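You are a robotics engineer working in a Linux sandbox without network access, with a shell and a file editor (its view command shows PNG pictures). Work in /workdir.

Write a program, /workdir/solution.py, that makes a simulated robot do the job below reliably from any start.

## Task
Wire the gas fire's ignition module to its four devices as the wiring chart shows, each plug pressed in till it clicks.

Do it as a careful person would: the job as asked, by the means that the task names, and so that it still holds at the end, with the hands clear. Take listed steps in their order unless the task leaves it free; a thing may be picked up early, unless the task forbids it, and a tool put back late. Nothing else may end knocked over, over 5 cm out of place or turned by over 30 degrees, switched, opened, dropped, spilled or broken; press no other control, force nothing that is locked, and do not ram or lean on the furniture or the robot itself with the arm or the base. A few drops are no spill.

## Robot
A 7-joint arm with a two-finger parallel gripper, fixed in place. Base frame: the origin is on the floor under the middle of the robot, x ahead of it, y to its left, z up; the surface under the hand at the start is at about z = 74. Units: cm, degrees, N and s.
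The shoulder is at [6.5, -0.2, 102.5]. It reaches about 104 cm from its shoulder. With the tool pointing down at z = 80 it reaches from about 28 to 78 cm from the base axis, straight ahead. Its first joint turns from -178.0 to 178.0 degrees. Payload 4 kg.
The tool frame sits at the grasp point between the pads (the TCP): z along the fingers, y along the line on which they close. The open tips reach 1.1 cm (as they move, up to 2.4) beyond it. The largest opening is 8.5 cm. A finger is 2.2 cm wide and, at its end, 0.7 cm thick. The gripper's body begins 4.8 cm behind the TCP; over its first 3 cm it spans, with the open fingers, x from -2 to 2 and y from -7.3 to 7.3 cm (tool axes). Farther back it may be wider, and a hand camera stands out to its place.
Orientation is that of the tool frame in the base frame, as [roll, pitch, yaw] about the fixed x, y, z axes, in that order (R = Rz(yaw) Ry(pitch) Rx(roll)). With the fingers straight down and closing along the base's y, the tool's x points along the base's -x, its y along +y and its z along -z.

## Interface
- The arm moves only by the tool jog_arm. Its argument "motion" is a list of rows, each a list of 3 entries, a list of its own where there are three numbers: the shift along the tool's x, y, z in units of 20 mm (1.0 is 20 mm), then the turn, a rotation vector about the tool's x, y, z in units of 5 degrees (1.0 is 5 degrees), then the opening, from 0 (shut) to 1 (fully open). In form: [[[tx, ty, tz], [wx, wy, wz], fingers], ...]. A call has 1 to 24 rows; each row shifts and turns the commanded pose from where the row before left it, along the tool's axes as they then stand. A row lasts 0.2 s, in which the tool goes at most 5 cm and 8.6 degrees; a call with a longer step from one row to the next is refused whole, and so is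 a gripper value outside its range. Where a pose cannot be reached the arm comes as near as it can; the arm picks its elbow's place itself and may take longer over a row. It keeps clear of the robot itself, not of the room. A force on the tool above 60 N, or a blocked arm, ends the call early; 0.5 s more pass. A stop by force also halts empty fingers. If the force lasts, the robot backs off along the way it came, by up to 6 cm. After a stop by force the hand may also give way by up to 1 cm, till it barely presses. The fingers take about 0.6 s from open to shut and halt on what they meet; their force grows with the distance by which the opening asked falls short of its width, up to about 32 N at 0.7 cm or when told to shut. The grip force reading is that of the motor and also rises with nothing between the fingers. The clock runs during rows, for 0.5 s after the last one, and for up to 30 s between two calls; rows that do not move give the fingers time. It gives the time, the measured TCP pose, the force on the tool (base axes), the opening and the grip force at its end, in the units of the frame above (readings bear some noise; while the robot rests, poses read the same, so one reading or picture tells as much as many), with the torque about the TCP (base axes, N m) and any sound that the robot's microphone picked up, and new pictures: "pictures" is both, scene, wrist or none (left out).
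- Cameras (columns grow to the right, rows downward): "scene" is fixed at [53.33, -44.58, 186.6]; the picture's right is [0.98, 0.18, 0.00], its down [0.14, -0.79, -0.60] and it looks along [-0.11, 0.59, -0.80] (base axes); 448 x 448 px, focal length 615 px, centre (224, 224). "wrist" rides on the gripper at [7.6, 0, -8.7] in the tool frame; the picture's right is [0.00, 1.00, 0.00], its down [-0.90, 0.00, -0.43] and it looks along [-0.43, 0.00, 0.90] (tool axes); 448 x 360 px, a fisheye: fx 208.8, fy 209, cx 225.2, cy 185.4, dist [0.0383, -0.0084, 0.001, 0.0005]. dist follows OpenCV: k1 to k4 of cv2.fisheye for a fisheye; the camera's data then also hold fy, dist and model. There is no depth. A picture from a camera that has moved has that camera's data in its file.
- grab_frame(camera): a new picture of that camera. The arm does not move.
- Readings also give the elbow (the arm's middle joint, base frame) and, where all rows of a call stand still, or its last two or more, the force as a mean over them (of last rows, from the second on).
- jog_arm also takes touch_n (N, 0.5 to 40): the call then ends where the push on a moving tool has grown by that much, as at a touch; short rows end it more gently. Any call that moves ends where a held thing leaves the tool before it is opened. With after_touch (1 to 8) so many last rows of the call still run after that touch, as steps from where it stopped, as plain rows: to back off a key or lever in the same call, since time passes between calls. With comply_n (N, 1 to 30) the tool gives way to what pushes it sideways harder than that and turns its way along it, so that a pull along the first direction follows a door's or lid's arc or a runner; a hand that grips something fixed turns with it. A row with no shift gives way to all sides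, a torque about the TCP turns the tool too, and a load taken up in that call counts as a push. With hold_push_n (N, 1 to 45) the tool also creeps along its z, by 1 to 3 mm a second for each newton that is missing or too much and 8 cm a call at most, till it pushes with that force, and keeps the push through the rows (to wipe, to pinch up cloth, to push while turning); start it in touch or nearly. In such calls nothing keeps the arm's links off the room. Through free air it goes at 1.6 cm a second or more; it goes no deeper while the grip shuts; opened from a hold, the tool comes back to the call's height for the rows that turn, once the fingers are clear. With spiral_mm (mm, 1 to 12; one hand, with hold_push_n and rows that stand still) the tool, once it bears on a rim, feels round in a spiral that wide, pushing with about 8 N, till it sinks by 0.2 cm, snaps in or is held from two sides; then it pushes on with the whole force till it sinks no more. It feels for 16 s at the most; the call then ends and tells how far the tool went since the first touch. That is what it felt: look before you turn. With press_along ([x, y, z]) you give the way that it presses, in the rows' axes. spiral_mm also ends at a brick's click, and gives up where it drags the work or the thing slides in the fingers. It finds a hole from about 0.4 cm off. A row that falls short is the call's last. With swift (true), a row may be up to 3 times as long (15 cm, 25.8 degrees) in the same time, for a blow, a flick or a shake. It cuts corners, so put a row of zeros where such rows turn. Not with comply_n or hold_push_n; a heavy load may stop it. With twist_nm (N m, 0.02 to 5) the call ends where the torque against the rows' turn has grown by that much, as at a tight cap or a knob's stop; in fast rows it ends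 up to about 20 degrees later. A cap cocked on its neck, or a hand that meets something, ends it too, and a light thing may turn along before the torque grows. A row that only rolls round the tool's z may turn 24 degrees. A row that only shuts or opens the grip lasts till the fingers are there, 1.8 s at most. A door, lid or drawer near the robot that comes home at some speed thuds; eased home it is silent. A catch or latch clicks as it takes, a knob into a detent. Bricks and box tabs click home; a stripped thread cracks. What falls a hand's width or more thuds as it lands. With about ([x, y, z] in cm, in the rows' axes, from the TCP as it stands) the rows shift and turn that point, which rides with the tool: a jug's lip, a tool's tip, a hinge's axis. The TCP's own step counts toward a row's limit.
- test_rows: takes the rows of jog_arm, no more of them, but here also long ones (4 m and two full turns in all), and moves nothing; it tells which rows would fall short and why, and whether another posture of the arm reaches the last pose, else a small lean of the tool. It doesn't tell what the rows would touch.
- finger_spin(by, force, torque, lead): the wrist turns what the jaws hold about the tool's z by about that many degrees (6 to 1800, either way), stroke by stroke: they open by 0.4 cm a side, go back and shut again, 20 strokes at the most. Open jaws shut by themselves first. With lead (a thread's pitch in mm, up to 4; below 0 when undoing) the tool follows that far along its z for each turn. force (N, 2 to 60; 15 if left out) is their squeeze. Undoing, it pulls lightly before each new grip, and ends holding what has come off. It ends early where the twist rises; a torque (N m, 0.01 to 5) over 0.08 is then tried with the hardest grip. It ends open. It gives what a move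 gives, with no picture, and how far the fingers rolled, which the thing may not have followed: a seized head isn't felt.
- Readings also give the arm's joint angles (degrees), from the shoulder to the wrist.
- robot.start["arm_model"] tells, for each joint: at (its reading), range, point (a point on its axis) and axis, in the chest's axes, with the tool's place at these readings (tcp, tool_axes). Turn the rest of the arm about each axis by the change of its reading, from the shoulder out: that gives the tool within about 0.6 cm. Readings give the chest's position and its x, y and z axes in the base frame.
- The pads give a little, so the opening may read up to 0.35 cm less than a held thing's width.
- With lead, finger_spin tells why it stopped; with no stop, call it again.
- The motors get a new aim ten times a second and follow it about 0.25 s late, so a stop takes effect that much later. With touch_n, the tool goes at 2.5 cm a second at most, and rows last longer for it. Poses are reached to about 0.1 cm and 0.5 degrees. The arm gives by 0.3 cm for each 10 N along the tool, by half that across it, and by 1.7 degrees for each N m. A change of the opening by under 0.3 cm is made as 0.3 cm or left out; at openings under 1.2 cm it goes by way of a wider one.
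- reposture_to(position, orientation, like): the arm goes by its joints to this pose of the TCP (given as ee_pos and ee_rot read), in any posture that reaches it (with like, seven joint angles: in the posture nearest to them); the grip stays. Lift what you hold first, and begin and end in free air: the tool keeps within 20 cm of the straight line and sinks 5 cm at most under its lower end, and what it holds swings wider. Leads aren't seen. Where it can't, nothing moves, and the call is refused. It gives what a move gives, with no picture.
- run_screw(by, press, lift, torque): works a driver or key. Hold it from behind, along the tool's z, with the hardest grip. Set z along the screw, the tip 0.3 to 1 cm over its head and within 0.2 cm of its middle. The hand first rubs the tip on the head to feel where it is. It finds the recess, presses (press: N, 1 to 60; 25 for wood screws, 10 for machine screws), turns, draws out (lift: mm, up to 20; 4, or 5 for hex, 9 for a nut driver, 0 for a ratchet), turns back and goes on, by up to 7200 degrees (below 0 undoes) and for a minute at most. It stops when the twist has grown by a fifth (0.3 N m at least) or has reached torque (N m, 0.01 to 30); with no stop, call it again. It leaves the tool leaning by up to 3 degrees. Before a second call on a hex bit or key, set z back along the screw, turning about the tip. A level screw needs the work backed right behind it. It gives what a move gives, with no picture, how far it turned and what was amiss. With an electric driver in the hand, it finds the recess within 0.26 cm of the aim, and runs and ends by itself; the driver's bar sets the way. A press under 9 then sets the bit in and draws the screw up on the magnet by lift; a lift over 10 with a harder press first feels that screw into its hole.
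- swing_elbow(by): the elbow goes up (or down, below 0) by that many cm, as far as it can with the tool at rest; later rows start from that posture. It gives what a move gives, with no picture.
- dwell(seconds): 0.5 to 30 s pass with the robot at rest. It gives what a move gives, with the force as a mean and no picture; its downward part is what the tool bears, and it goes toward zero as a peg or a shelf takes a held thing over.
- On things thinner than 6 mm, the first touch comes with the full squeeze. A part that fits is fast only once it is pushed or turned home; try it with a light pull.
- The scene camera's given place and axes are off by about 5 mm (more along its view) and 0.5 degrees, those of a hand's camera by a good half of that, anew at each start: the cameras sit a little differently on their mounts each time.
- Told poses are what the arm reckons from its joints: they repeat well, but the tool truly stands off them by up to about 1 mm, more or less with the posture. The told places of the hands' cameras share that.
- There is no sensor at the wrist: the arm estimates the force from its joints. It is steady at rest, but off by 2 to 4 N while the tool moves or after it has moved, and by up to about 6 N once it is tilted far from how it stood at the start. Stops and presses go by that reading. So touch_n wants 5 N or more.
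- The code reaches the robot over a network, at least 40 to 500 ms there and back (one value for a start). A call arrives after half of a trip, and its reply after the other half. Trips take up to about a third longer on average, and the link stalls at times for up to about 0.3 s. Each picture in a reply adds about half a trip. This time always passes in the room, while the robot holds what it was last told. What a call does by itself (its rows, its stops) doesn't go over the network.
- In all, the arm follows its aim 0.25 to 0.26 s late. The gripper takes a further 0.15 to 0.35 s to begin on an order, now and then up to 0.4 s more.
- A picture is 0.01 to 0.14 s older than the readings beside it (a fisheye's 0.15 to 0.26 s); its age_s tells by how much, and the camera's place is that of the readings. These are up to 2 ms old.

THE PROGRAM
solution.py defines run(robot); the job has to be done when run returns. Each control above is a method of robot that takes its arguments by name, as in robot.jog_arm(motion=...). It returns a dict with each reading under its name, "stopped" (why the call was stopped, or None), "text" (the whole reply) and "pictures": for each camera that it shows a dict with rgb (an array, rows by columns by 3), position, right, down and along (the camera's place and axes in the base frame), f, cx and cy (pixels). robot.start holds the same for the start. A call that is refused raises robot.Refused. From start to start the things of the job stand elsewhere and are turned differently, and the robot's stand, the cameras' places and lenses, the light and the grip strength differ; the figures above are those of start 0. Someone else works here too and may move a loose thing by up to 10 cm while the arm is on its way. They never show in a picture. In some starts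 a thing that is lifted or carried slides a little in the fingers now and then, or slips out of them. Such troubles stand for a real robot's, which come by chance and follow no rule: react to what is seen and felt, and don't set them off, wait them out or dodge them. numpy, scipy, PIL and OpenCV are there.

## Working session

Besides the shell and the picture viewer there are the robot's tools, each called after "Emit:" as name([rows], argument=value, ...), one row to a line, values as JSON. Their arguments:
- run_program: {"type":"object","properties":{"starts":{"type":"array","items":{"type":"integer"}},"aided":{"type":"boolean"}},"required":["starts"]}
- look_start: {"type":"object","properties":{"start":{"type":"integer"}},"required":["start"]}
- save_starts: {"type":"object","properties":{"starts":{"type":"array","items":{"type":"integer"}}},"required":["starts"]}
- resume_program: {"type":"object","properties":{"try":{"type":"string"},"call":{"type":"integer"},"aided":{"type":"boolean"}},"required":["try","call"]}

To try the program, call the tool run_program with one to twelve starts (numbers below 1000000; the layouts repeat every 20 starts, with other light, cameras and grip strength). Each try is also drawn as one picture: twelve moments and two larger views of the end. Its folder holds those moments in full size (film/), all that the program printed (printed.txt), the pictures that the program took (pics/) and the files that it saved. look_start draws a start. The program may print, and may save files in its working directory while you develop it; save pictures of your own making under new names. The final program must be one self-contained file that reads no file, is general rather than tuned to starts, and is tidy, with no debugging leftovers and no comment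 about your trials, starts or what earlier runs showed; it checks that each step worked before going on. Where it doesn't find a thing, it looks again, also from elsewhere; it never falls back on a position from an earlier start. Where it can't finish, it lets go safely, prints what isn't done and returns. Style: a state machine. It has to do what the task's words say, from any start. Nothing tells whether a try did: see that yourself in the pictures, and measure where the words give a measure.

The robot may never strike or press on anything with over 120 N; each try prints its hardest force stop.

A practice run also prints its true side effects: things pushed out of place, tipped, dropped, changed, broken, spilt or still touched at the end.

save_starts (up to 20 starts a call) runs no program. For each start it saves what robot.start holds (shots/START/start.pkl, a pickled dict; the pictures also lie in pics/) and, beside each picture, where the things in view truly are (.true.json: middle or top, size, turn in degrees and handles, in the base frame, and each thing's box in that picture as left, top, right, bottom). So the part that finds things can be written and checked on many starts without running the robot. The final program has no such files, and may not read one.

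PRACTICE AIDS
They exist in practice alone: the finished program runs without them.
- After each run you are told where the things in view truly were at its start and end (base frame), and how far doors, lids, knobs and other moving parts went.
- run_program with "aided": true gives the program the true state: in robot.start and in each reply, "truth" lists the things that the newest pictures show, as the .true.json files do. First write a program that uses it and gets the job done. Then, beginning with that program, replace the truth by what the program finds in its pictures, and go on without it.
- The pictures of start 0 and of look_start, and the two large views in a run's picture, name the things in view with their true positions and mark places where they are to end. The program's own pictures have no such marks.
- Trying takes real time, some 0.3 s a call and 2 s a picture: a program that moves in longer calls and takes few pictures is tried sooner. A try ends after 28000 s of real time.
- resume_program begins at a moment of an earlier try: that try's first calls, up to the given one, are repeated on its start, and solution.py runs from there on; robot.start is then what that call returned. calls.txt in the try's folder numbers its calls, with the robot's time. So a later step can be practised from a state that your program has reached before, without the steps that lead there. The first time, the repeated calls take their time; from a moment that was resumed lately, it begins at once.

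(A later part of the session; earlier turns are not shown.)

```bash
cd /workdir && cat src/c_arm.py src/d_plan.py
```

```text
# ---------------------------------------------------------------- the arm

class Arm:
    """Moves the tool through poses and keeps the latest readings."""

    def __init__(self, robot):
        self.robot = robot
        model = robot.start["arm_model"]
        self.shoulder = np.array([*model["point"][0][:2], model["point"][1][2]]) + robot.start["chest position"]
        self.opening = FULL_OPENING
        self.heard = ""
        self._read(robot.start)
        self.aim = self.position, self.axes

    def _read(self, reply):
        self.reply = reply
        self.position = np.array(reply["ee_pos"], float)
        self.axes = Rotation.from_euler("xyz", reply["ee_rot"], degrees=True).as_matrix()
        self.width = reply["gripper_width"]
        self.force = np.array(reply.get("mean force", reply["contact_force"]), float)
        self.joints = np.array(reply["joint angles"], float)
        self.heard += " ".join(line for line in reply["text"].splitlines() if line.startswith("heard"))

    def bearing(self, place):
        return heading(place - self.shoulder)

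    def unwound(self, azimuth, place, near=0.0):
        """That azimuth, give or take whole turns, with the last joint nearest to an angle."""
        middle = self.bearing(place) + near
        return middle + wrap(azimuth - middle)

    @property
    def pose(self):
        azimuth = self.unwound(heading(self.axes[:, 1]) + 90.0, self.position, self.joints[6])
        fingers = self.axes[:, 2]
        return Pose(self.position, azimuth, np.degrees(np.arctan2(fingers @ level(azimuth), -fingers[2])))

    def slack(self, pose):
        """Degrees that the elbow and the wrist have left before their ends, the elbow near its top."""
        fingers = pose.axes[..., 2]
        wrist = pose.p - HAND_LENGTH * fingers - self.shoulder
        span = np.linalg.norm(wrist, axis=-1, keepdims=True)
        bend = np.degrees(np.arccos(np.clip(
            (span[..., 0] ** 2 - UPPER_ARM ** 2 - FOREARM ** 2) / (2 * UPPER_ARM * FOREARM), -1, 1)))
        line = wrist / span
        up = unit(UP - line * line[..., 2:])
        ahead = (UPPER_ARM ** 2 - FOREARM ** 2 + span ** 2) / (2 * span)
        out = np.sqrt(np.maximum(UPPER_ARM ** 2 - ahead ** 2, 0))
        forearms = [unit(wrist - ahead * line - out * (up * np.cos(a) + np.cross(line, up) * np.sin(a)))
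                    for a in (-0.5, 0.0, 0.5)]
        flex = np.degrees(np.arccos(np.clip(np.max([(f * fingers).sum(-1) for f in forearms], axis=0), -1, 1)))
        return np.minimum(np.minimum(145.0 - bend, bend - 12.0), 117.0 - flex)

    def _rows(self, poses, start, step, turn):
        (p, axes), last, rows = start, self.pose._replace(p=start[0]), []
        for pose in poses:
            swing = np.hypot(pose.azimuth - last.azimuth, pose.tilt - last.tilt)
            count = max(1, int(np.ceil(max(np.linalg.norm(pose.p - last.p) / step, swing / turn))))
            for k in range(1, count + 1):
                via = last.towards(pose, k / count)
                spin = np.degrees(Rotation.from_matrix(axes.T @ via.axes).as_rotvec())
                rows.append([(axes.T @ (via.p - p) / 2).tolist(), (spin / 5).tolist(),
                             self.opening / FULL_OPENING])
                p, axes = via.p, via.axes
            last = pose
        return rows, (p, axes)

    def move(self, *poses, step=3.5, rest=0, picture="none", pressing=False, **options):
        """Goes through the poses and tells why it stopped early, if it did.

        It starts from where the tool is or, when pressing, from where it was last told to be."""
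        rows, self.aim = self._rows(poses, self.aim if pressing else (self.position, self.axes), step, 7.0)
        rows += [[[0, 0, 0], [0, 0, 0], self.opening / FULL_OPENING]] * (rest if picture == "none" else max(rest, 2))
        size = int(np.ceil(len(rows) / np.ceil(len(rows) / 24)))
        for k in range(0, len(rows), size):
            self._read(self.robot.jog_arm(motion=rows[k:k + size], **options,
                                          pictures=picture if k + size >= len(rows) else "none"))
            if self.reply["stopped"]:
                self.aim = self.position, self.axes
                return self.reply["stopped"]
        return None

    def miss(self, pose):
        turn = np.degrees(Rotation.from_matrix(self.axes.T @ pose.axes).magnitude())
        return max(np.linalg.norm(self.position - pose.p), turn / 8)

    def go(self, *poses, within=0.6, **options):
        """Like move, but the last pose has to be reached."""
        for attempt in range(3):
            stopped = self.move(*(poses if attempt == 0 else poses[-1:]), **options)
            if stopped:
                raise Setback(stopped)
            if self.miss(poses[-1]) < within:
                return
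        if self.miss(poses[-1]) > 0.6:
            raise Setback("a pose is out of reach")

    def settle(self, pose, within):
        if self.miss(pose) > within:
            self.go(pose, within=within)

    def grip(self, opening, picture="none"):
        self.opening = float(np.clip(opening, 0, FULL_OPENING))
        return self.move(rest=3, pressing=True, picture=picture)

    def can_reach(self, *poses):
        rows, _ = self._rows(poses, (self.position, self.axes), 60.0, 60.0)
        return len(rows) <= 24 and "row" not in str(self.robot.test_rows(motion=rows).get("would fall short", ""))

    def straighten(self):
        """Brings the elbow back to its top; the tool has to point down, in free air."""
        if abs(self.joints[2]) < 35 and abs(self.joints[4]) < 60 and self.joints[5] > 0:
            return
        bearing = float(self.bearing(self.position))
        like = [bearing, 20.0, 0.0, 90.0, 0.0, 70.0, float(wrap(self.pose.azimuth - bearing))]
        try:
            self._read(self.robot.reposture_to(position=self.reply["ee_pos"],
                                               orientation=self.reply["ee_rot"], like=like))
        except self.robot.Refused:
            return
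        self.aim = self.position, self.axes

# ---------------------------------------------------------------- planning

Pick = namedtuple("Pick", "pose opening cost")
Seat = namedtuple("Seat", "place azimuth straight cost")
Route = namedtuple("Route", "socket plug start seats cost")
Fetch = namedtuple("Fetch", "socket pick way cost")


class Grip(namedtuple("Grip", "centre angle")):
    """A plug in the jaws: its middle in the tool frame, and its angle from the fingers."""

    @property
    def axes(self):
        return plug_axes(0.0, self.angle - 90.0, 180.0)

    @property
    def tip(self):
        return self.centre + PIN_TIP * self.axes[:, 0]

    @property
    def reserve(self):
        """How far the plug's front stands out beyond the pads."""
        return (self.centre - [PAD_HALF, 0, PAD_TIP]) @ self.axes[:, 0] + BODY_HALF[0]

    def plug(self, colour, arm):
        return Plug(colour, arm.position + arm.axes @ self.centre, arm.axes @ self.axes, 0.0)

    def lying(self, place, azimuth):
        return Pose.placing(self.centre, place, azimuth, 90.0 - self.angle)

    def standing(self, place, azimuth):
        return Pose.placing(self.tip, place, azimuth, -self.angle)


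def lowest_corner(tilt):
    return np.array([-PAD_HALF * np.sign(tilt), 0.0, PAD_TIP])


def pad_pose(place, azimuth, tilt, lift=0.2):
    """The pads round a plug that lies flat at a place, their lowest corner lift over its underside.

    As the hand leans back, that corner stays where it is."""
    height = lift - BODY_HALF[2] + PAD_HALF * abs(np.sin(np.radians(tilt)))
    ahead = PAD_HALF * np.cos(np.radians(max(tilt, 0.0))) - 0.7
    return Pose.placing([0, 0, PAD_TIP], place + height * UP + ahead * level(azimuth), azimuth, tilt)


USUAL_GRIP = Grip(-pad_pose(np.zeros(3), 0.0, GRIP_TILT).p @ tool_axes(0.0, GRIP_TILT), 90.0 - GRIP_TILT)


class Scene:
    """What lies about, as one round of pictures shows it."""

    def __init__(self, views, board, filled):
        self.views, self.board = views, board
        self.filled = {socket: colour for socket, colour in filled.items() if self.stands_in(socket, colour)}
        loose = [colour for colour in COLOURS if list(self.filled.values()).count(colour) < 2]
        self.plugs = [plug for colour in loose for plug in find_plugs(views, board, colour, self.filled)]
        self.wired = {colour: self.trace(colour) for colour in COLOURS if colour in self.filled.values()}
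        self._loops = {}
        for colour in COLOURS:
            points = np.vstack([[board.origin + 99 * UP], *(v for k, v in self.wired.items() if k != colour)])
            self._loops[colour] = cKDTree(points[points[:, 2] > board.origin[2] + 1.2])

    def stands_in(self, socket, colour):
        """Whether a plug of that colour stands in the socket."""
        points = self.board.socket(socket) + np.outer([0.7, 1.5, 2.3], UP)
        covers = [view.cover(colour, points, 0.35).mean() for view in self.views if view.shows(points).all()]
        return len(covers) < 2 or sorted(covers)[-2] > 0.25

    def trace(self, colour):
        """The course of a lead, from a plugged-in end if it has one; None if no end is seen."""
        ends = [(self.board.socket(k) + 4.0 * UP, UP) for k in self.filled if self.filled[k] == colour]
        ends += [(plug.along(SLEEVE_END), -plug.direction) for plug in self.plugs if plug.colour == colour]
        if len(ends) < 2:
            return trace_lead(self.views, self.board, colour, *ends[0])[0] if ends else None
        forth, forth_score = trace_lead(self.views, self.board, colour, *ends[0], ends[1][0])
        back, back_score = trace_lead(self.views, self.board, colour, *ends[1], ends[0][0])
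        return forth if forth_score > back_score else back[::-1]

    def cable(self, points, colours=COLOURS):
        """How surely a lead passes through each point."""
        return np.max([agreed_cover(self.views, colour, points, 0.2)[0] for colour in colours], axis=0)

    def loop_gaps(self, pose, colour):
        """From each ball of the hand to the plugged-in leads of the other colours."""
        gaps = self._loops[colour].query(hand_centres(pose, LOADED_HAND), distance_upper_bound=10.0)[0]
        return np.minimum(gaps, 10.0) - LOADED_HAND[:, 3]

    def sweep(self, arm, way, colour, count=12):
        """The least room and slack along a way, and how far the hand would drag another lead."""
        room = slack = np.inf
        caught = dragged = 0.0
        before = hand_centres(way[0], LOADED_HAND)
        for pose in (a.towards(b, (k + 1) / count) for a, b in zip(way, way[1:]) for k in range(count)):
            centres = hand_centres(pose, LOADED_HAND)
            room = np.minimum(room, self.board.hand_clearance(pose, self.filled, LOADED_HAND))
            slack = np.minimum(slack, arm.slack(pose))
            caught = np.maximum(caught, np.clip((0.5 - self.loop_gaps(pose, colour)) / 1.5, 0, 1) ** 2)
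            dragged = dragged + caught * np.linalg.norm(centres - before, axis=-1)
            before = centres
        return room, slack, dragged.max(-1)

    def others(self, plug):
        return [other for other in self.plugs if np.linalg.norm(other.centre - plug.centre) > 0.8]

    def plug_gap(self, points, apart_from):
        """From points to the nearest other loose plug."""
        spines = [plug.along(np.linspace(-1.8, 1.8, 5)) for plug in self.others(apart_from)]
        if not spines:
            return np.full(points.shape[:-1], 99.0)
        return np.linalg.norm(points[..., None, :] - np.concatenate(spines), axis=-1).min(-1) - 0.75

    def other_end(self, plug):
        """Where a plug's lead comes from, and whether it is plugged in there."""
        for socket, colour in self.filled.items():
            if colour == plug.colour:
                return self.board.socket(socket), True
        return next((other.centre for other in self.others(plug) if other.colour == plug.colour),
                    plug.along(-15.0)), False


def shunned(places, earlier, radius):
    """A cost for places near those at which earlier attempts failed."""
    return sum(2.5 * np.exp(-(np.linalg.norm(places - place, axis=-1) / radius) ** 2) for place in earlier)


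def plan_picks(scene, arm, plug):
    """Ways to take a plug from above, the best first."""
    board, picks = scene.board, []
    table = board.origin[2]
    azimuth = arm.unwound(heading(plug.direction), plug.centre)
    spin = Rotation.from_rotvec(np.radians(plug.dip) * level(azimuth + 90.0))
    for tilt in (0.0, -12.0, 12.0, -25.0, 25.0, -40.0):
        if not -26 < tilt + plug.dip < GRIP_TILT + 3:
            continue
        for opening, slide, lift in grid([3.0, 2.3], [0.0, -0.5, -1.0], [0.22, 0.55]).reshape(-1, 3):
            flat = pad_pose(np.zeros(3), azimuth, tilt + plug.dip, lift)
            pose = Pose(plug.along(slide) + spin.apply(flat.p), azimuth, tilt)
            pose = pose.shifted(max(table + 0.2 - pose.point(lowest_corner(tilt))[2], 0) * UP)
            across = np.linspace(0.85, opening / 2 + 0.75, 5)
            tips = pose.p + grid(np.linspace(-PAD_HALF, PAD_HALF, 5), np.r_[across, -across],
                                 [PAD_TIP]).reshape(-1, 3) @ pose.axes.T
            room = min(board.hand_clearance(pose, scene.filled), board.distance(tips, scene.filled).min() + 0.5)
            slack = min(arm.slack(pose), arm.slack(pose.shifted(4 * UP)))
            if room < 0.5 or slack < 2:
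                continue
            under = tips * [1, 1, 0] + (table + 0.2) * UP
            cables = np.mean((scene.cable(under) > 0.5) & (tips[:, 2] < table + 0.5))
            loops = np.maximum(-scene.loop_gaps(pose.shifted(np.outer([0, 3, 6], UP)), plug.colour).min(1), 0).mean()
            cost = (abs(tilt) / 25 + abs(slide) + 3 * (lift - 0.22) + (3.0 - opening) + 15 * cables + loops
                    + 12 * max(0.2 - scene.plug_gap(tips, plug).min(), 0) + 3 * max(1.5 - room, 0)
                    + 0.3 * max(15 - slack, 0))
            picks.append(Pick(pose, opening, cost))
    return sorted(picks, key=lambda pick: pick.cost)


def plan_leans(scene, arm, socket, colour, grip, straight):
    """Azimuths in which the hand could press a plug into a socket, and what each costs.

    straight is the azimuth, whole turns counted, at which the lead would leave without a bend."""
    place = scene.board.socket(socket)
    azimuth = arm.bearing(place) + np.arange(-165.0, 166.0, 7.5)
    pose = grip.standing(place - UP, azimuth)
    slack = np.minimum(arm.slack(pose), arm.slack(pose.shifted(8 * UP)))
    room = scene.board.hand_clearance(pose, scene.filled)
    crowd = np.maximum(1.0 - scene.loop_gaps(pose, colour), 0).sum(1)
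    cost = 0.25 * np.maximum(15 - slack, 0) + 2 * np.maximum(1.5 - room, 0) + 0.3 * crowd
    cost[(slack < 3) | (room < 0.3)] = np.inf
    bend = np.abs(azimuth - np.asarray(straight)[..., None])
    return azimuth, cost + bend / 150 + (np.maximum(bend - 70, 0) / 45) ** 2


def plan_seats(scene, arm, plug, start, socket, earlier):
    """Clear spots of the table, and headings, at which the hand can lean back; the best first.

    start is the pose in which the plug is taken. The plug must not be turned so that its lead winds."""
    board = scene.board
    source, tethered = scene.other_end(plug)
    options = grid(np.arange(10.0, 28.1, 1.5), np.arange(-36.0, 36.1, 2.0), np.arange(0.0, 360.0, 15.0)).reshape(-1, 3)
    place = board.world(np.c_[options[:, :2], np.full(len(options), BODY_HALF[2])])
    azimuth = arm.unwound(board.azimuth + options[:, 2], place)
    leaning = pad_pose(place, azimuth, GRIP_TILT)
    slack = np.min([arm.slack(leaning), arm.slack(leaning.shifted(6 * UP)),
                    arm.slack(pad_pose(place, azimuth, 0.0))], axis=0)
    moved, onward = (np.linalg.norm(place - other, axis=1) for other in (plug.centre, board.socket(socket)))
    keep = (slack > 6) & (np.abs(azimuth - arm.bearing(place)) < 155) & ((moved < 12) | (onward < 27))
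    if tethered:
        keep &= np.linalg.norm(place - 5.0 * level(azimuth) - source, axis=1) < TETHER - 2
    place, azimuth, slack, moved, onward = (values[keep] for values in (place, azimuth, slack, moved, onward))
    poses = [pad_pose(place, azimuth, tilt) for tilt in (0.0, 30.0, GRIP_TILT)]
    room = np.min([board.hand_clearance(pose, scene.filled) for pose in poses], axis=0)
    loops = np.min([scene.loop_gaps(pose, plug.colour).min(1) for pose in poses], axis=0)
    foot = grid(np.arange(-3.6, 3.7, 0.6), np.arange(-1.8, 1.9, 0.6)).reshape(-1, 2)
    foot = (place[:, None] + foot[:, :1] * level(azimuth)[:, None]
            + foot[:, 1:] * level(azimuth + 90.0)[:, None] - 0.45 * UP)
    own = (scene.cable(foot, [plug.colour]) > 0.35) & (np.linalg.norm(foot - plug.along(-1.5), axis=-1) > 6.0)
    clutter = (scene.cable(foot, [c for c in COLOURS if c != plug.colour]) > 0.35).sum(1) + 0.5 * own.sum(1)
    bend = wrap(start.azimuth - heading(plug.centre - source))
    swing = wrap(heading(place - source) - heading(plug.centre - source))
    straight = start.azimuth - bend + swing
    at_socket = straight + wrap(heading(board.socket(socket) - source) - heading(place - source))
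    leans, lean_cost = plan_leans(scene, arm, socket, plug.colour, USUAL_GRIP, at_socket)
    cost = (2.0 * np.minimum(clutter, 5) + 4 * np.maximum(1.5 - scene.plug_gap(foot, plug).min(1), 0)
            + 0.04 * moved + 0.08 * np.maximum(onward - 19, 0) + shunned(place, earlier, 4.0)
            + ((azimuth - straight - 0.7 * bend) / 50) ** 2 + (swing / 110) ** 2
            + 0.3 * np.maximum(9 - np.linalg.norm(place - source, axis=1), 0)
            + 0.15 * np.maximum(20 - slack, 0) + np.maximum(2.0 - room, 0) + 1.5 * np.maximum(2.0 - loops, 0)
            + 0.2 * np.maximum(14 - board.local(place)[:, 0], 0)
            + (lean_cost + np.abs(leans - azimuth[:, None]) / 200).min(1))
    cost[room < 0.8] = np.inf
    return [Seat(place[k], azimuth[k], at_socket[k], cost[k]) for k in np.argsort(cost)[:200] if np.isfinite(cost[k])]


def plan_routes(scene, arm, socket, colour, earlier):
    """Ways from the table to a socket, for each plug of its colour and each winding of the wrist."""
    for plug in scene.plugs:
        picks = plan_picks(scene, arm, plug) if plug.colour == colour else []
        for turns in (-360.0, 0.0, 360.0) if picks else ():
            start = picks[0].pose._replace(azimuth=picks[0].pose.azimuth + turns)
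            wound = abs(start.azimuth - arm.bearing(start.p))
            seats = plan_seats(scene, arm, plug, start, socket, earlier) if wound < 190 else []
            if seats:
                far = np.linalg.norm(plug.centre - scene.board.socket(socket))
                cost = picks[0].cost + seats[0].cost + max(wound - 165, 0) / 8 + 0.03 * far
                yield Route(socket, plug, start, seats, cost)


def plan_crossing(scene, arm, start, end, colour, least=3.0):
    """The two poses between which the hand crosses from start to end, over parts and leads."""
    heights = np.maximum(end.p[2] + np.array([0.0, 3.0, 6.5, 10.0, 14.0]) + least, start.p[2] + 1.0)
    way = [pose.shifted(np.outer(heights - pose.p[2], UP)) for pose in (start, end)]
    room, slack, dragged = scene.sweep(arm, way, colour, 24)
    cost = 0.08 * heights + 0.3 * dragged + 3 * np.maximum(1.5 - room, 0) + 0.3 * np.maximum(5 - slack, 0)
    return [pose._replace(p=pose.p[cost.argmin()]) for pose in way]


def plan_carries(scene, arm, route, grip, straight, earlier):
    """Ways on which the hand stands a plug up and brings it over its socket, the best first."""
    board, colour, now = scene.board, route.plug.colour, arm.pose
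    place = board.socket(route.socket)
    leans, lean_cost = plan_leans(scene, arm, route.socket, colour, grip, straight)
    lean_cost += np.abs(leans - now.azimuth) / 200
    entries = np.array([out * level(board.azimuth + side) + height * UP
                        for out, sides in ((0, (0,)), (7, (-70, -35, 0, 35, 70)), (13, (-35, 0, 35)))
                        for side in sides for height in (2.5, 5.5, 9.0, 12.5)])
    index, entry, lift = grid(np.argsort(lean_cost)[:10], np.arange(len(entries)), [4, 9, 14]).reshape(-1, 3).T
    lean, entry = leans[index], place + entries[entry]
    raised = (0.8 * now.point(grip.tip) + 0.2 * entry) * [1, 1, 0] + np.outer(board.origin[2] + lift, UP)
    way = [Pose.placing(grip.tip, raised, 0.8 * now.azimuth + 0.2 * lean, np.full(len(lean), 30.0)),
           *(grip.standing(tip, lean)._replace(tilt=np.full(len(lean), -grip.angle)) for tip in (entry, place + 1.5 * UP))]
    lifted = now.shifted(3 * UP)
    room, slack, dragged = scene.sweep(arm, [lifted, *way], colour)
    length = sum(np.linalg.norm(b.p - a.p, axis=-1) for a, b in zip([lifted, *way], way))
    cost = (lean_cost[index] + 0.3 * dragged + 0.03 * length + 1.5 * np.maximum(1.5 - room, 0)
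            + 0.3 * np.maximum(8 - slack, 0) + shunned(way[1].point([0, 0, -8.0]), earlier, 4.0))
    source, tethered = scene.other_end(route.plug)
    for pose in (way[0], way[0].towards(way[1], 0.5), way[1]) if tethered else ():
        sleeve = pose.point(grip.centre + SLEEVE_END * grip.axes[:, 0])
        cost += np.maximum(lead_needed(source, sleeve, -pose.axes @ grip.axes[:, 0]) - LEAD_LENGTH + 5, 0) ** 2 / 2
    cost[(room < 0.3) | (slack < 2)] = np.inf
    return [[lifted, *(Pose(*(field[k] for field in pose)) for pose in way)]
            for k in np.argsort(cost)[:120] if np.isfinite(cost[k])]


def lead_needed(socket, place, leaving):
    """The length of lead from the plug in a socket to a place which it leaves in some direction."""
    chord = place - socket - 4.0 * UP
    bends = np.arccos(np.clip([unit(chord)[..., 2], -(unit(chord) * leaving).sum(-1)], -1, 1))
    return np.linalg.norm(chord, axis=-1) + 2.5 * (bends - np.sin(bends)).sum(0)


def plan_fetches(scene, arm, socket, colour, earlier):
    """Ways to take a lead by its cable and lay its loose plug out on the clear table."""
    board = scene.board
    tethered = colour in scene.wired
    course = scene.wired[colour] if tethered else scene.trace(colour)
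    if course is None:
        return
    for back in range(2, 18) if tethered else range(2, LEAD_LENGTH - 1, 2):
        here, onward = course[-1 - back], unit(course[-back] - course[-2 - back])
        if scene.cable(here[None], [colour])[0] < 0.05:
            continue
        for sense in (1, -1):
            hold = Plug(colour, here, plug_axes(heading(sense * onward), np.degrees(np.arcsin(-sense * onward[2]))), 1.0)
            for pick in plan_picks(scene, arm, hold)[:1]:
                lift = min(back + 9.0, 19.0) if tethered else 12.0
                span = np.sqrt(max((LEAD_LENGTH - back - 4) ** 2 - (lift - 7.5) ** 2, 100))
                sides = np.arange(-40.0, 41.0, 10.0)
                root = course[0] if tethered else board.world([0, np.clip(board.local(here)[1], -15, 15), 0])
                place = root * [1, 1, 0] + min(span, 17.0) * level(board.azimuth + sides) + (board.origin[2] + 3.5) * UP
                azimuth = arm.unwound(board.azimuth + sides + 90.0 * (1 - sense), place, 0.0)
                down = Pose(place, azimuth, np.zeros(len(sides)))
                spot = (place * [1, 1, 0] + (board.origin[2] + 0.2) * UP)[:, None] + (
                    np.arange(0.0, 8.0, 0.5)[:, None] * level(board.azimuth + sides)[:, None])
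                cost = (np.abs(sides) / 40 + np.abs(azimuth - pick.pose.azimuth) / 90
                        + (scene.cable(spot, [c for c in COLOURS if c != colour]) > 0.35).sum(1)
                        + 3 * np.maximum(1.5 - board.hand_clearance(down, scene.filled, LOADED_HAND), 0)
                        + np.maximum(1.0 - scene.loop_gaps(down, colour).min(1), 0)
                        + 0.3 * np.maximum(15 - arm.slack(down), 0))
                down = Pose(*(field[cost.argmin()] for field in down))
                way = [*plan_crossing(scene, arm, pick.pose, down, colour, lift - 1.5), down]
                yield Fetch(socket, pick, way, pick.cost + cost.min() + 0.4 * back * tethered
                            + shunned(pick.pose.p, earlier, 2.0))
```

```bash
cd /workdir && cat src/e_job.py; cat build.sh; cat dev/debug.py dev/pre.py dev/x1.py
```

```text
# ---------------------------------------------------------------- the job

class Job:
    """A state machine: each state is a method that returns the next one."""
    MAX_TRIES = 8

    def __init__(self, robot):
        self.robot, self.arm = robot, Arm(robot)
        self.board, self.mount, self.scene = None, np.zeros(6), None
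        self.wanted = {socket: colour for colour, row in zip(COLOURS, CHART_ROWS) for socket in row}
        self.filled = {}
        self.tries = dict.fromkeys(SOCKET_ORDER, 0)
        self.tried = {socket: [] for socket in SOCKET_ORDER}
        self.lookouts = [45.0, 0.0, -35.0, 70.0, 20.0, -15.0]
        self.route = self.plug = self.pick = self.seat = self.grip = self.face = self.lean = self.drift = None
        self.way_back, self.regrips, self.look_further = [], 0, False

    def run(self):
        state = self.find_board
        while state is not None:
            try:
                state = state()
            except (Setback, self.robot.Refused) as trouble:
                print(f"{state.__name__}: {trouble}")
                if self.scene is None:
                    state = self.search_board
                else:
                    state = self.finish if state in (self.recover, self.survey) else self.recover

    # -- helpers

    def view(self):
        return View(self.arm.reply["pictures"]["wrist"], self.mount)

    def over(self, u, v, h, turn=0.0, tilt=0.0):
        """A pose over the table, drawn towards the robot as far as the arm needs it."""
        place = self.board.world([u, v, h])
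        while True:
            pose = Pose(place, self.arm.unwound(self.board.azimuth + turn, place), tilt)
            if self.arm.slack(pose) > 10 or np.linalg.norm((place - self.arm.shoulder)[:2]) < 45:
                return pose if self.arm.slack(pose) > 5 else pose._replace(tilt=0.0)
            place = place - level(self.arm.bearing(place))

    def rise(self):
        """Straight up out of the leads, then to the travelling height with the fingers pointing down."""
        arm = self.arm
        for turn in (0.0, 25.0, -50.0, 75.0):
            now = arm.pose
            u, v, h = self.board.local(now.p)
            if h > TRAVEL_H - 1:
                return
            top = self.over(min(u, 22.0), v, TRAVEL_H)._replace(azimuth=now.azimuth)
            clear = now.shifted(np.clip(TRAVEL_H - 6 - h, 0, 18 if u < 18 else 6) * UP)
            if turn:
                arm.move(now.shifted(-1.5 * UP * (h > 8)), now._replace(azimuth=now.azimuth + turn))
                clear = clear._replace(azimuth=now.azimuth + turn)
            if not (self.filled and arm.move(clear, touch_n=SNAG_N)):
                arm.move(clear, top)
        if self.board.local(arm.position)[2] < TRAVEL_H - 3:
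            raise Setback("the hand is caught")

    def descend_to(self, pose, picture="none"):
        """From the travelling height straight down to a pose."""
        u, v, _ = self.board.local(pose.p)
        self.arm.go(self.over(min(u, 24.0), v, TRAVEL_H)._replace(azimuth=pose.azimuth),
                    pose.shifted((4.0 if u > 18 else 10.0) * UP), pose, picture=picture)

    def holding(self):
        return self.arm.opening == 0 and 0.9 < self.arm.width < 2.1

    def loosen(self, opening):
        """Opens the jaws for a new grip on the plug, but not time and again."""
        self.regrips += 1
        if self.regrips > 5:
            raise Setback("the plug will not sit well in the jaws")
        self.arm.grip(opening)

    def depth(self):
        """How far the held plug's pin reaches below the face of its socket."""
        return self.board.socket(self.route.socket)[2] - self.arm.pose.point(self.grip.tip)[2]

    # -- states: getting to know the place

    def find_board(self):
        self.board = find_board(View(self.robot.start["pictures"]["scene"]))
        return self.measure_board if self.board else self.search_board

    def search_board(self):
        arm = self.arm
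        if not self.lookouts:
            print("The board with the sockets was not found.")
            return self.finish
        bearing = self.lookouts.pop(0)
        place = arm.shoulder * [1, 1, 0] + 38.0 * level(bearing) + (TABLE_Z + 32.0) * UP
        arm.move(arm.pose.shifted(max(place[2] - arm.position[2], 0) * UP), Pose(place, bearing, 0.0), picture="both")
        pictures = arm.reply["pictures"]
        self.board = find_board(View(pictures["wrist"])) or find_board(View(pictures["scene"]))
        return self.measure_board if self.board else self.search_board

    def measure_board(self):
        arm = self.arm
        arm.move(self.over(6, 0, TRAVEL_H + 2), picture="wrist")
        self.board = find_board(self.view()) or self.board
        arm.straighten()
        pictures = []
        for place in MEASURING_VIEWS:
            arm.move(self.over(*place), picture="wrist")
            pictures.append(arm.reply["pictures"]["wrist"])
        result = calibrate(pictures, self.board)
        if result is None:
            raise Setback("the sockets are not where they seemed to be")
        self.board, self.mount = result
        return self.survey

    def survey(self):
        arm = self.arm
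        self.rise()
        arm.opening = FULL_OPENING
        side = 1 if self.board.local(arm.position)[1] > 0 else -1
        views = []
        for u, v, *rest in SURVEY_VIEWS + FURTHER_VIEWS * self.look_further:
            arm.move(self.over(u, v * side, *rest), step=4.5, picture="wrist")
            views.append(self.view())
        arm.straighten()
        self.scene = Scene(views, self.board, self.filled)
        self.filled = self.scene.filled
        return self.choose

    def choose(self):
        scene, arm = self.scene, self.arm
        waiting = [k for k in SOCKET_ORDER if k not in self.filled and self.tries[k] < self.MAX_TRIES]
        if not waiting:
            return self.finish
        socket = min(waiting, key=lambda k: self.tries[k] // 4)
        colour, tried = self.wanted[socket], self.tried[socket]
        plans = list(plan_routes(scene, arm, socket, colour, tried))
        easy = any(plan.cost < 12 for plan in plans)
        if not easy and not self.look_further:
            self.look_further = True
            return self.survey
        self.tries[socket] += 1
        if not easy or self.tries[socket] % 4 == 0:
            fetches = [fetch._replace(cost=fetch.cost + 10 * (not easy))
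                       for fetch in plan_fetches(scene, arm, socket, colour, tried)]
            plans = fetches or plans if easy else fetches + plans
        if not plans:
            self.tries[socket] += 3
            raise Setback(f"no {colour} plug within reach")
        self.route = min(plans, key=lambda plan: plan.cost)
        self.way_back, self.regrips, self.look_further = [], 0, False
        return self.fetch if isinstance(self.route, Fetch) else self.approach

    # -- states: from the table into the jaws

    def fetch(self):
        arm, (socket, pick, way, _) = self.arm, self.route
        self.tried[socket].append(pick.pose.p)
        arm.opening = pick.opening
        self.descend_to(pick.pose.shifted(2.5 * UP))
        arm.move(pick.pose.shifted(-0.6 * UP), step=0.5, touch_n=6)
        arm.grip(0)
        if arm.width < 0.1:
            raise Setback("the jaws missed the lead")
        arm.go(*way, step=2.5, touch_n=SNAG_N)
        arm.grip(3.0)
        return self.survey

    def approach(self):
        arm, (socket, plug, start, seats, _) = self.arm, self.route
        arm.opening = 3.6
        self.descend_to(start.shifted(4.5 * UP), picture="wrist")
        plug, _ = fit_plug([self.view()] + [view for view in self.scene.views if view.shows(plug.centre)],
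                           plug, shift=(0.4, 0.4, 0.3), turn=(20.0, 8.0, 8.0))
        if plug.match < 0.5:
            raise Setback("the plug is no longer there")
        self.plug = settled(plug, self.board)
        picks = plan_picks(self.scene, arm, self.plug)
        if not picks:
            raise Setback("no way to take the plug")
        pose = picks[0].pose
        pose = pose._replace(azimuth=start.azimuth + wrap(pose.azimuth - start.azimuth))
        self.pick = picks[0]._replace(pose=pose)
        for self.seat in seats[:40:4]:
            place, azimuth = self.seat.place, self.seat.azimuth
            self.tried[socket].append(place)
            if arm.can_reach(pose, pose.shifted(4 * UP), pad_pose(place + 3 * UP, azimuth, 0.0),
                             *(pad_pose(place, azimuth, tilt) for tilt in (0.0, 30.0, GRIP_TILT)),
                             pad_pose(place + 6 * UP, azimuth, GRIP_TILT)):
                return self.take
        raise Setback("the arm cannot follow the plan")

    def take(self):
        arm, pose = self.arm, self.pick.pose
        arm.opening = self.pick.opening
        arm.go(pose.shifted(2.0 * UP), rest=2, within=0.12)
        if arm.move(pose, step=0.5, touch_n=7) and arm.position[2] > pose.p[2] + 0.45:
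            raise Setback("the fingers landed on something")
        arm.grip(0)
        if not self.holding():
            raise Setback("the jaws missed the plug")
        self.grip = Grip(arm.axes.T @ (self.plug.centre - arm.position) * [1, 0, 1],
                         90.0 - arm.pose.tilt - self.plug.dip)
        return self.set_down

    def set_down(self):
        arm, seat = self.arm, self.seat
        down = self.grip.lying(seat.place, seat.azimuth)
        down = down.shifted(max(self.board.origin[2] + 0.2 - down.point(lowest_corner(down.tilt))[2], 0) * UP)
        source, tethered = self.scene.other_end(self.route.plug)
        # A lead that is dragged along is drawn a little too far, so that it lies slack.
        beyond = (seat.place - source) * [1, 1, 0]
        beyond = 2.0 * unit(beyond) * (not tethered and np.linalg.norm(beyond) > TETHER - 5)
        way = plan_crossing(self.scene, arm, arm.pose, down.shifted(beyond), self.plug.colour)
        arm.go(*way, down.shifted(2.0 * UP + beyond), down.shifted(1.5 * UP), step=2.5, within=0.3,
               **({"touch_n": SNAG_N} if self.filled else {}))
        if not self.holding():
            raise Setback("the plug slipped out")
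        if arm.move(down, step=0.5, touch_n=7) and arm.position[2] > down.p[2] + 1.1:
            raise Setback("the plug landed on something")
        return self.lean_back

    def lean_back(self):
        arm, seat = self.arm, self.seat
        self.loosen(CAGE if arm.width < 1.5 else arm.width + 0.3)
        for _ in range(3):
            tilts = np.linspace(arm.pose.tilt, GRIP_TILT, int(abs(GRIP_TILT - arm.pose.tilt) / 7) + 2)
            if not arm.move(*(pad_pose(seat.place, seat.azimuth, tilt) for tilt in tilts)):
                break
        arm.settle(pad_pose(seat.place, seat.azimuth, GRIP_TILT), 0.15)
        arm.grip(0, picture="wrist")
        self.drift = None
        return self.check_grip

    def check_grip(self):
        arm, seat = self.arm, self.seat
        flat = Plug(self.plug.colour, seat.place, plug_axes(seat.azimuth, 0.0), 0.0)
        face = top_face(self.view(), flat)
        if face is None:
            raise Setback("the plug is not in the jaws")
        ahead = face[0] - FACE_FRONT
        self.grip = Grip(arm.axes.T @ (flat.along(ahead) - arm.position) * [1, 0, 1], 90.0 - arm.pose.tilt)
        self.face = face - [ahead, ahead, 0.0]
        if 0.25 < self.grip.reserve < 1.35 and abs(face[2]) < 0.15 and 1.1 < arm.width < 1.5:
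            return self.carry
        self.drift = 0.4 * (ahead > 0) if self.drift is None else np.clip(ahead, -0.8, 1.0)
        self.seat = seat._replace(place=flat.along(ahead))
        return self.regrip

    def regrip(self):
        arm, seat = self.arm, self.seat
        self.loosen(3.2)
        arm.go(pad_pose(seat.place + self.drift * level(seat.azimuth), seat.azimuth, GRIP_TILT), step=0.8, within=0.15)
        arm.grip(0, picture="wrist")
        return self.check_grip

    # -- states: from the jaws into the socket

    def carry(self):
        arm, socket = self.arm, self.route.socket
        for way in plan_carries(self.scene, arm, self.route, self.grip, self.seat.straight, self.tried[socket])[::10]:
            if arm.can_reach(*way, way[-1].shifted(-3.3 * UP)):
                break
        else:
            raise Setback("the arm cannot bring the plug to its socket")
        self.tried[socket].append(way[2].point([0, 0, -8.0]))
        self.lean, self.way_back = way[-1].azimuth, way[:1]
        for pose in way[1:]:
            arm.go(*self.way_back[:len(self.way_back) == 1], pose, step=2.5, touch_n=SNAG_N)
            self.way_back.insert(0, pose)
            if not self.holding():
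                raise Setback("the plug slipped out")
        return self.aim

    def aim(self):
        arm = self.arm
        arm.go(self.way_back[0], step=1.0, within=0.1, picture="wrist")
        face = top_face(self.view(), self.grip.plug(self.plug.colour, arm)) if self.holding() else None
        if face is None:
            raise Setback("the plug is not in the jaws")
        front, rear, side = face - self.face
        slide = front if abs(front - rear) < 0.25 else min(front, rear, key=abs)
        self.grip = self.grip._replace(centre=self.grip.centre + self.grip.axes @ [slide, 1.4 * side, 0.0])
        if not 0.1 < self.grip.reserve < 1.6 or abs(side) > 0.25:
            print("aim: the plug has slid in the jaws")
            return self.bring_back
        return self.press

    def press(self):
        arm = self.arm
        arm.heard = ""
        for ahead, aside in FEELING_PATTERN:
            place = self.board.socket(self.route.socket) + ahead * level(self.lean) + aside * level(self.lean + 90.0)
            hover = self.grip.standing(place + 0.8 * UP, self.lean)
            arm.go(hover._replace(p=np.array([*arm.position[:2], hover.p[2]])), hover, step=0.6, rest=2, within=0.1)
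            idle = arm.force[2]
            arm.move(hover.shifted(-1.5 * UP), step=0.3, touch_n=7)
            most = 0.0
            for _ in range(10):
                arm.move(hover._replace(p=arm.aim[0] - 0.3 * UP), pressing=True, rest=2)
                force = arm.force[2] - idle
                if "snap" in arm.heard and force > min(max(most + 6, 20), 45):
                    break
                if "snap" not in arm.heard:
                    most = force
                    if force > 48 or (force > 12 and self.depth() < 0.25):
                        break
            if "snap" in arm.heard:
                self.filled[self.route.socket] = self.plug.colour
                return self.let_go
            if self.depth() > 0.25:
                print("press: no click")
                return self.bring_back
        print("press: the pin finds no hole")
        return self.bring_back

    def let_go(self):
        arm, self.way_back = self.arm, []
        arm.move(arm.pose, pressing=True)
        arm.grip(2.2)
        now = arm.pose
        back = [now.shifted(-length * now.axes[:, 2]) for length in (5.0, 8.0, 11.0)]
        back = [pose for pose in back if pose is back[0] or arm.slack(pose) > 6]
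        arm.move(*back, step=0.8, touch_n=8)
        return self.survey

    # -- states: when something has gone wrong, and the end

    def bring_back(self):
        arm, way, self.way_back = self.arm, self.way_back, []
        arm.go(arm.pose.shifted(1.0 * UP), *way, step=2.5, touch_n=2 * SNAG_N)
        return self.set_down

    def recover(self):
        arm = self.arm
        if arm.opening == 0 and arm.width > 0.1:
            if self.way_back:
                self.regrips += 5
                return self.bring_back
            now = arm.pose
            above = now.point(lowest_corner(now.tilt))[2] - self.board.origin[2]
            arm.move(now.shifted(-max(above - 0.5, 0) * UP), step=1.0, touch_n=6)
        self.way_back = []
        if arm.opening < 2.2:
            arm.grip(2.6)
        return self.survey

    def finish(self):
        if self.arm.opening < 2.2:
            self.arm.grip(2.6)
        missing = [socket for socket in SOCKET_ORDER if socket not in self.filled]
        for socket in missing:
            print(f"Not done: the {self.wanted[socket]} plug is not in the {SOCKET_NAMES[socket]} socket.")
        if not missing:
            print("All eight plugs have clicked home.")
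        return None


def settled(plug, board):
    """A plug that is measured as nearly flat on the table lies flat on it."""
    if abs(plug.dip) > 6 or board.local(plug.centre)[2] > BODY_HALF[2] + 0.2:
        return plug
    centre = np.array([*plug.centre[:2], board.origin[2] + BODY_HALF[2]])
    return plug._replace(centre=centre, axes=plug_axes(heading(plug.direction), 0.0))


def run(robot):
    Job(robot).run()
#!/bin/bash
cd /workdir; cat src/*.py > solution.py
if [ "$1" != final ]; then cat dev/debug.py >> solution.py; echo "VERBOSE=${1:-0}" >> solution.py; [ -n "$2" ] && cat $2 >> solution.py; fi
python3 -c "import solution"


# ================= dev only
import pickle as _pk, time as _tm
np.set_printoptions(precision=2, suppress=True, linewidth=200)
class _Log:
    def __init__(s, robot):
        s._r=robot; s.start=robot.start; s.Refused=robot.Refused; s.n=0; s.truth=robot.start.get('truth',[]); s.log=[]; s.state=''
    def __getattr__(s,name):
        f=getattr(s._r,name)
        def call(**kw):
            s.n+=1
            r=f(**kw)
            if r.get('truth'): s.truth=r['truth']
            s.log.append((s.n,name,s.state,{k:v for k,v in kw.items()},{k:v for k,v in r.items() if k!='pictures'},{c:{k:v for k,v in p.items() if k!='rgb'} for c,p in r.get('pictures',{}).items()}))
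            if name=='test_rows':
                if 'row' in str(r.get('would fall short','')): print('      #%d test: %s'%(s.n,r['text'][:140]))
            elif 'ee_pos' in r:
                if r['stopped'] and s.state not in('press','take') and (np.linalg.norm(r['contact_force'])>7 or kw.get('touch_n',99)>7):
                    s._r.grab_frame(camera='scene'); s._r.grab_frame(camera='wrist'); s.n+=2
                extra=[l for l in r['text'].split('\n') if l.split(':')[0] not in _KNOWN and not l.startswith('stops so far')]
                if VERBOSE or ((extra or r['stopped']) and not (s.state=='press' and all('heard: snap' in l or 'as much as was asked' in l for l in extra))):
                    print('      #%d %s t=%.0f p=%s F=%s w=%.2f J=%s %s'%(s.n,name[:4],r['time'],np.array(r['ee_pos']),np.array(r.get('mean force',r['contact_force'])),r['gripper_width'],np.round(r['joint angles']).astype(int),' | '.join(extra)[:220]))
            return r
        return call
_KNOWN=['time','ee_pos','ee_rot','contact_force','mean force','torque','gripper_width','grip_force','joint angles','elbow','chest position','chest axes',"joints allow a turn about the tool's z of",'pictures']
def _tdir(t):
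    y,k=np.radians([t['yaw'],t['tilt']]); return np.array([np.sin(y)*np.sin(k),-np.cos(y)*np.sin(k),-np.cos(k)])
def _near(L,colour,c):
    ts=[t for t in L.truth if t['name']==colour+' plug']
    return min(ts,key=lambda t:np.linalg.norm(t['centre']-c)) if ts else None
def _cmp(job,L,p):
    t=_near(L,p.colour,p.centre); s='%s %s az%.0f dip%.0f m%.2f'%(p.colour[0],job.board.local(p.centre),wrap(heading(p.direction)-job.board.azimuth),p.dip,p.match)
    if t: s+=' | err %s ang %.0f tilt %s'%(p.centre-t['centre'],np.degrees(np.arccos(np.clip(_tdir(t)@p.direction,-1,1))),t['tilt'])
    return s
def _after(job,L,name):
    b=job.board
    if name=='measure_board': print('  board',b.origin,round(b.azimuth,2),job.mount[:3],np.degrees(job.mount[3:]))
    if name=='survey':
        for p in job.scene.plugs:
            t=_near(L,p.colour,p.centre)
            if VERBOSE or (t and (np.linalg.norm(p.centre-t['centre'])>.35 or _tdir(t)@p.direction<.97)): print('   ',_cmp(job,L,p))
        for t in L.truth:
            if 'plug' in t['name']:
                q=b.local(np.array(t['centre']))
                seated=abs(q[0])<.4 and abs(q[2]-5)<.25 and t['tilt']<5
                if not seated and not any(np.linalg.norm(p.centre-t['centre'])<1 for p in job.scene.plugs): print('    MISSED',t['name'],q,t['yaw'],t['tilt'])
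    if name=='survey':
        print('    t=%.0f filled'%job.arm.reply['time'],sorted(job.filled),'loops',{c[0]:'%.0f/%.0f..%.0f'%(b.local(w)[:,2].max(),b.local(w)[:,0].min(),b.local(w)[:,0].max()) for c,w in job.scene.wired.items()},'h',[(t['name'][0],round(t['centre'][2]-79,1),t['tilt']) for t in L.truth if 'plug' in t['name'] and abs(b.local(np.array(t['centre']))[0])<.6 and t['tilt']<30 and (abs(t['centre'][2]-79)>.05 or t['tilt']>3)])
    if name=='fetch': print('  FETCH',job.route.socket,b.local(job.route.pick.pose.p),'tilt',job.route.pick.pose.tilt,'to',[b.local(p.p) for p in job.route.way],'cost %.1f'%job.route.cost,'w',job.arm.width)
    if name=='carry' and job.way_back:
        w=job.way_back[::-1]; print('    carry',[(b.local(p.point(job.grip.tip)).round().tolist(),round(p.azimuth-b.azimuth)) for p in w[1:]],'room/slack/drag',np.array(job.scene.sweep(job.arm,w,job.plug.colour)) if len(w)>1 else '','maxF',max(round(np.linalg.norm(r['contact_force'])) for n,_,st,_,r,_ in L.log if n>L.first and 'ee_pos' in r))
    if name=='approach' and job.pick is not None:
        r=job.route
        print('  SOCKET',r.socket,'try',job.tries[r.socket],_cmp(job,L,job.plug),'cost %.1f'%r.cost)
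        print('    pick tilt %.0f open %.1f cost %.1f az %.0f; seat %s az %.0f straight %.0f cost %.1f'%(job.pick.pose.tilt,job.pick.opening,job.pick.cost,job.pick.pose.azimuth-b.azimuth,b.local(job.seat.place)[:2],job.seat.azimuth-b.azimuth,job.seat.straight-b.azimuth,job.seat.cost))
    if name in('check_grip','aim'):
        a=job.arm; g=job.grip.plug(job.plug.colour,a); t=_near(L,job.plug.colour,g.centre)
        face=top_face(job.view(),g) if 'wrist' in a.reply.get('pictures',{}) else None
        print('    %s #%d: w %.2f reserve %.2f face %s'%(name,L.n,a.width,job.grip.reserve,face),('true off %s tilt %s'%(g.axes.T@(t['centre']-g.centre),t['tilt']) if t else ''),'lean %.0f'%(job.lean-b.azimuth) if name=='aim' else '')
    if name=='press':
        print('    press:',' '.join('%.2f/%.0f%s'%(job.board.socket(job.route.socket)[2]-(np.array(r['ee_pos'])+Rotation.from_euler('xyz',r['ee_rot'],degrees=True).apply(job.grip.tip))[2],r.get('mean force',r['contact_force'])[2],('!' if 'heard' in r['text'] else '')+('s' if r['stopped'] else '')) for n,_,st,_,r,_ in L.log if n>L.first and 'ee_pos' in r))
def run(robot):
    import functools
    L=_Log(robot); job=Job(L); t0=_tm.time()
    def wrapstate(name):
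        f=getattr(job,name)
        @functools.wraps(f)
        def g():
            L.state=name; L.first=L.n
            if VERBOSE or name in('survey','recover'): print('[%s] #%d'%(name,L.n))
            try: return f()
            finally:
                try: _after(job,L,name)
                except Exception as e: print('dbg',repr(e))
        setattr(job,name,g)
    for n in STATES:
        if hasattr(job,n): wrapstate(n)
    try:
        if 'PRE' in globals(): PRE(job)
        job.run()
        if job.board is not None:
            for t in L.truth:
                if 'plug' in t['name']: print('END',t['name'],job.board.local(np.array(t['centre'])),t['tilt'])
    finally:
        _pk.dump(dict(log=L.log,board=None if job.board is None else (*job.board.origin,job.board.azimuth),mount=job.mount),open('log.pkl','wb'))
        print('RESULT filled',len(job.filled),'tries',list(job.tries.values()),'real %.0f'%(_tm.time()-t0))
STATES='find_board search_board measure_board read_chart survey choose approach take set_down lean_back regrip carry check_grip aim bring_back press let_go inspect recover finish fetch clear_socket'.split()
def PRE(job): Job.MAX_TRIES=5
def run(robot):
    L=_Log(robot)
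    arm=Arm(L); arm.opening=0
    b=Board(39.86,18.55,74.0,44.82); place=b.world([16,-30,.63]); az=arm.pose.azimuth
    def rep(s):
        t=_near(L,'green',place); print(s,'w %.2f'%arm.width,plug_axes(az,0).T@(t['centre']-place),'skew %.0f'%wrap(heading(_tdir(t))-az),t['tilt'])
    arm.grip(GAP)
    arm.move(*[pad_pose(place,az,t) for t in range(7,58,7)])
    arm.grip(0,picture='wrist'); rep('shut')
    arm.grip(3.2,picture='wrist'); rep('wide')
    arm.move(pad_pose(place+1.0*level(az),az,57),picture='wrist'); rep('fwd 1')
    arm.grip(0,picture='wrist'); rep('shut')
    now=arm.pose
    arm.move(now.shifted(1.5*UP),pad_pose(place+level(az)+1.5*UP,az+35,57),now.shifted(1.5*UP),now,picture='wrist'); rep('overturned')
    arm.grip(3.2,picture='wrist'); rep('wide')
GAP=1.48
```

```bash
cd /workdir && ./build.sh 0 dev/pre.py
```

```text
(no output)
```

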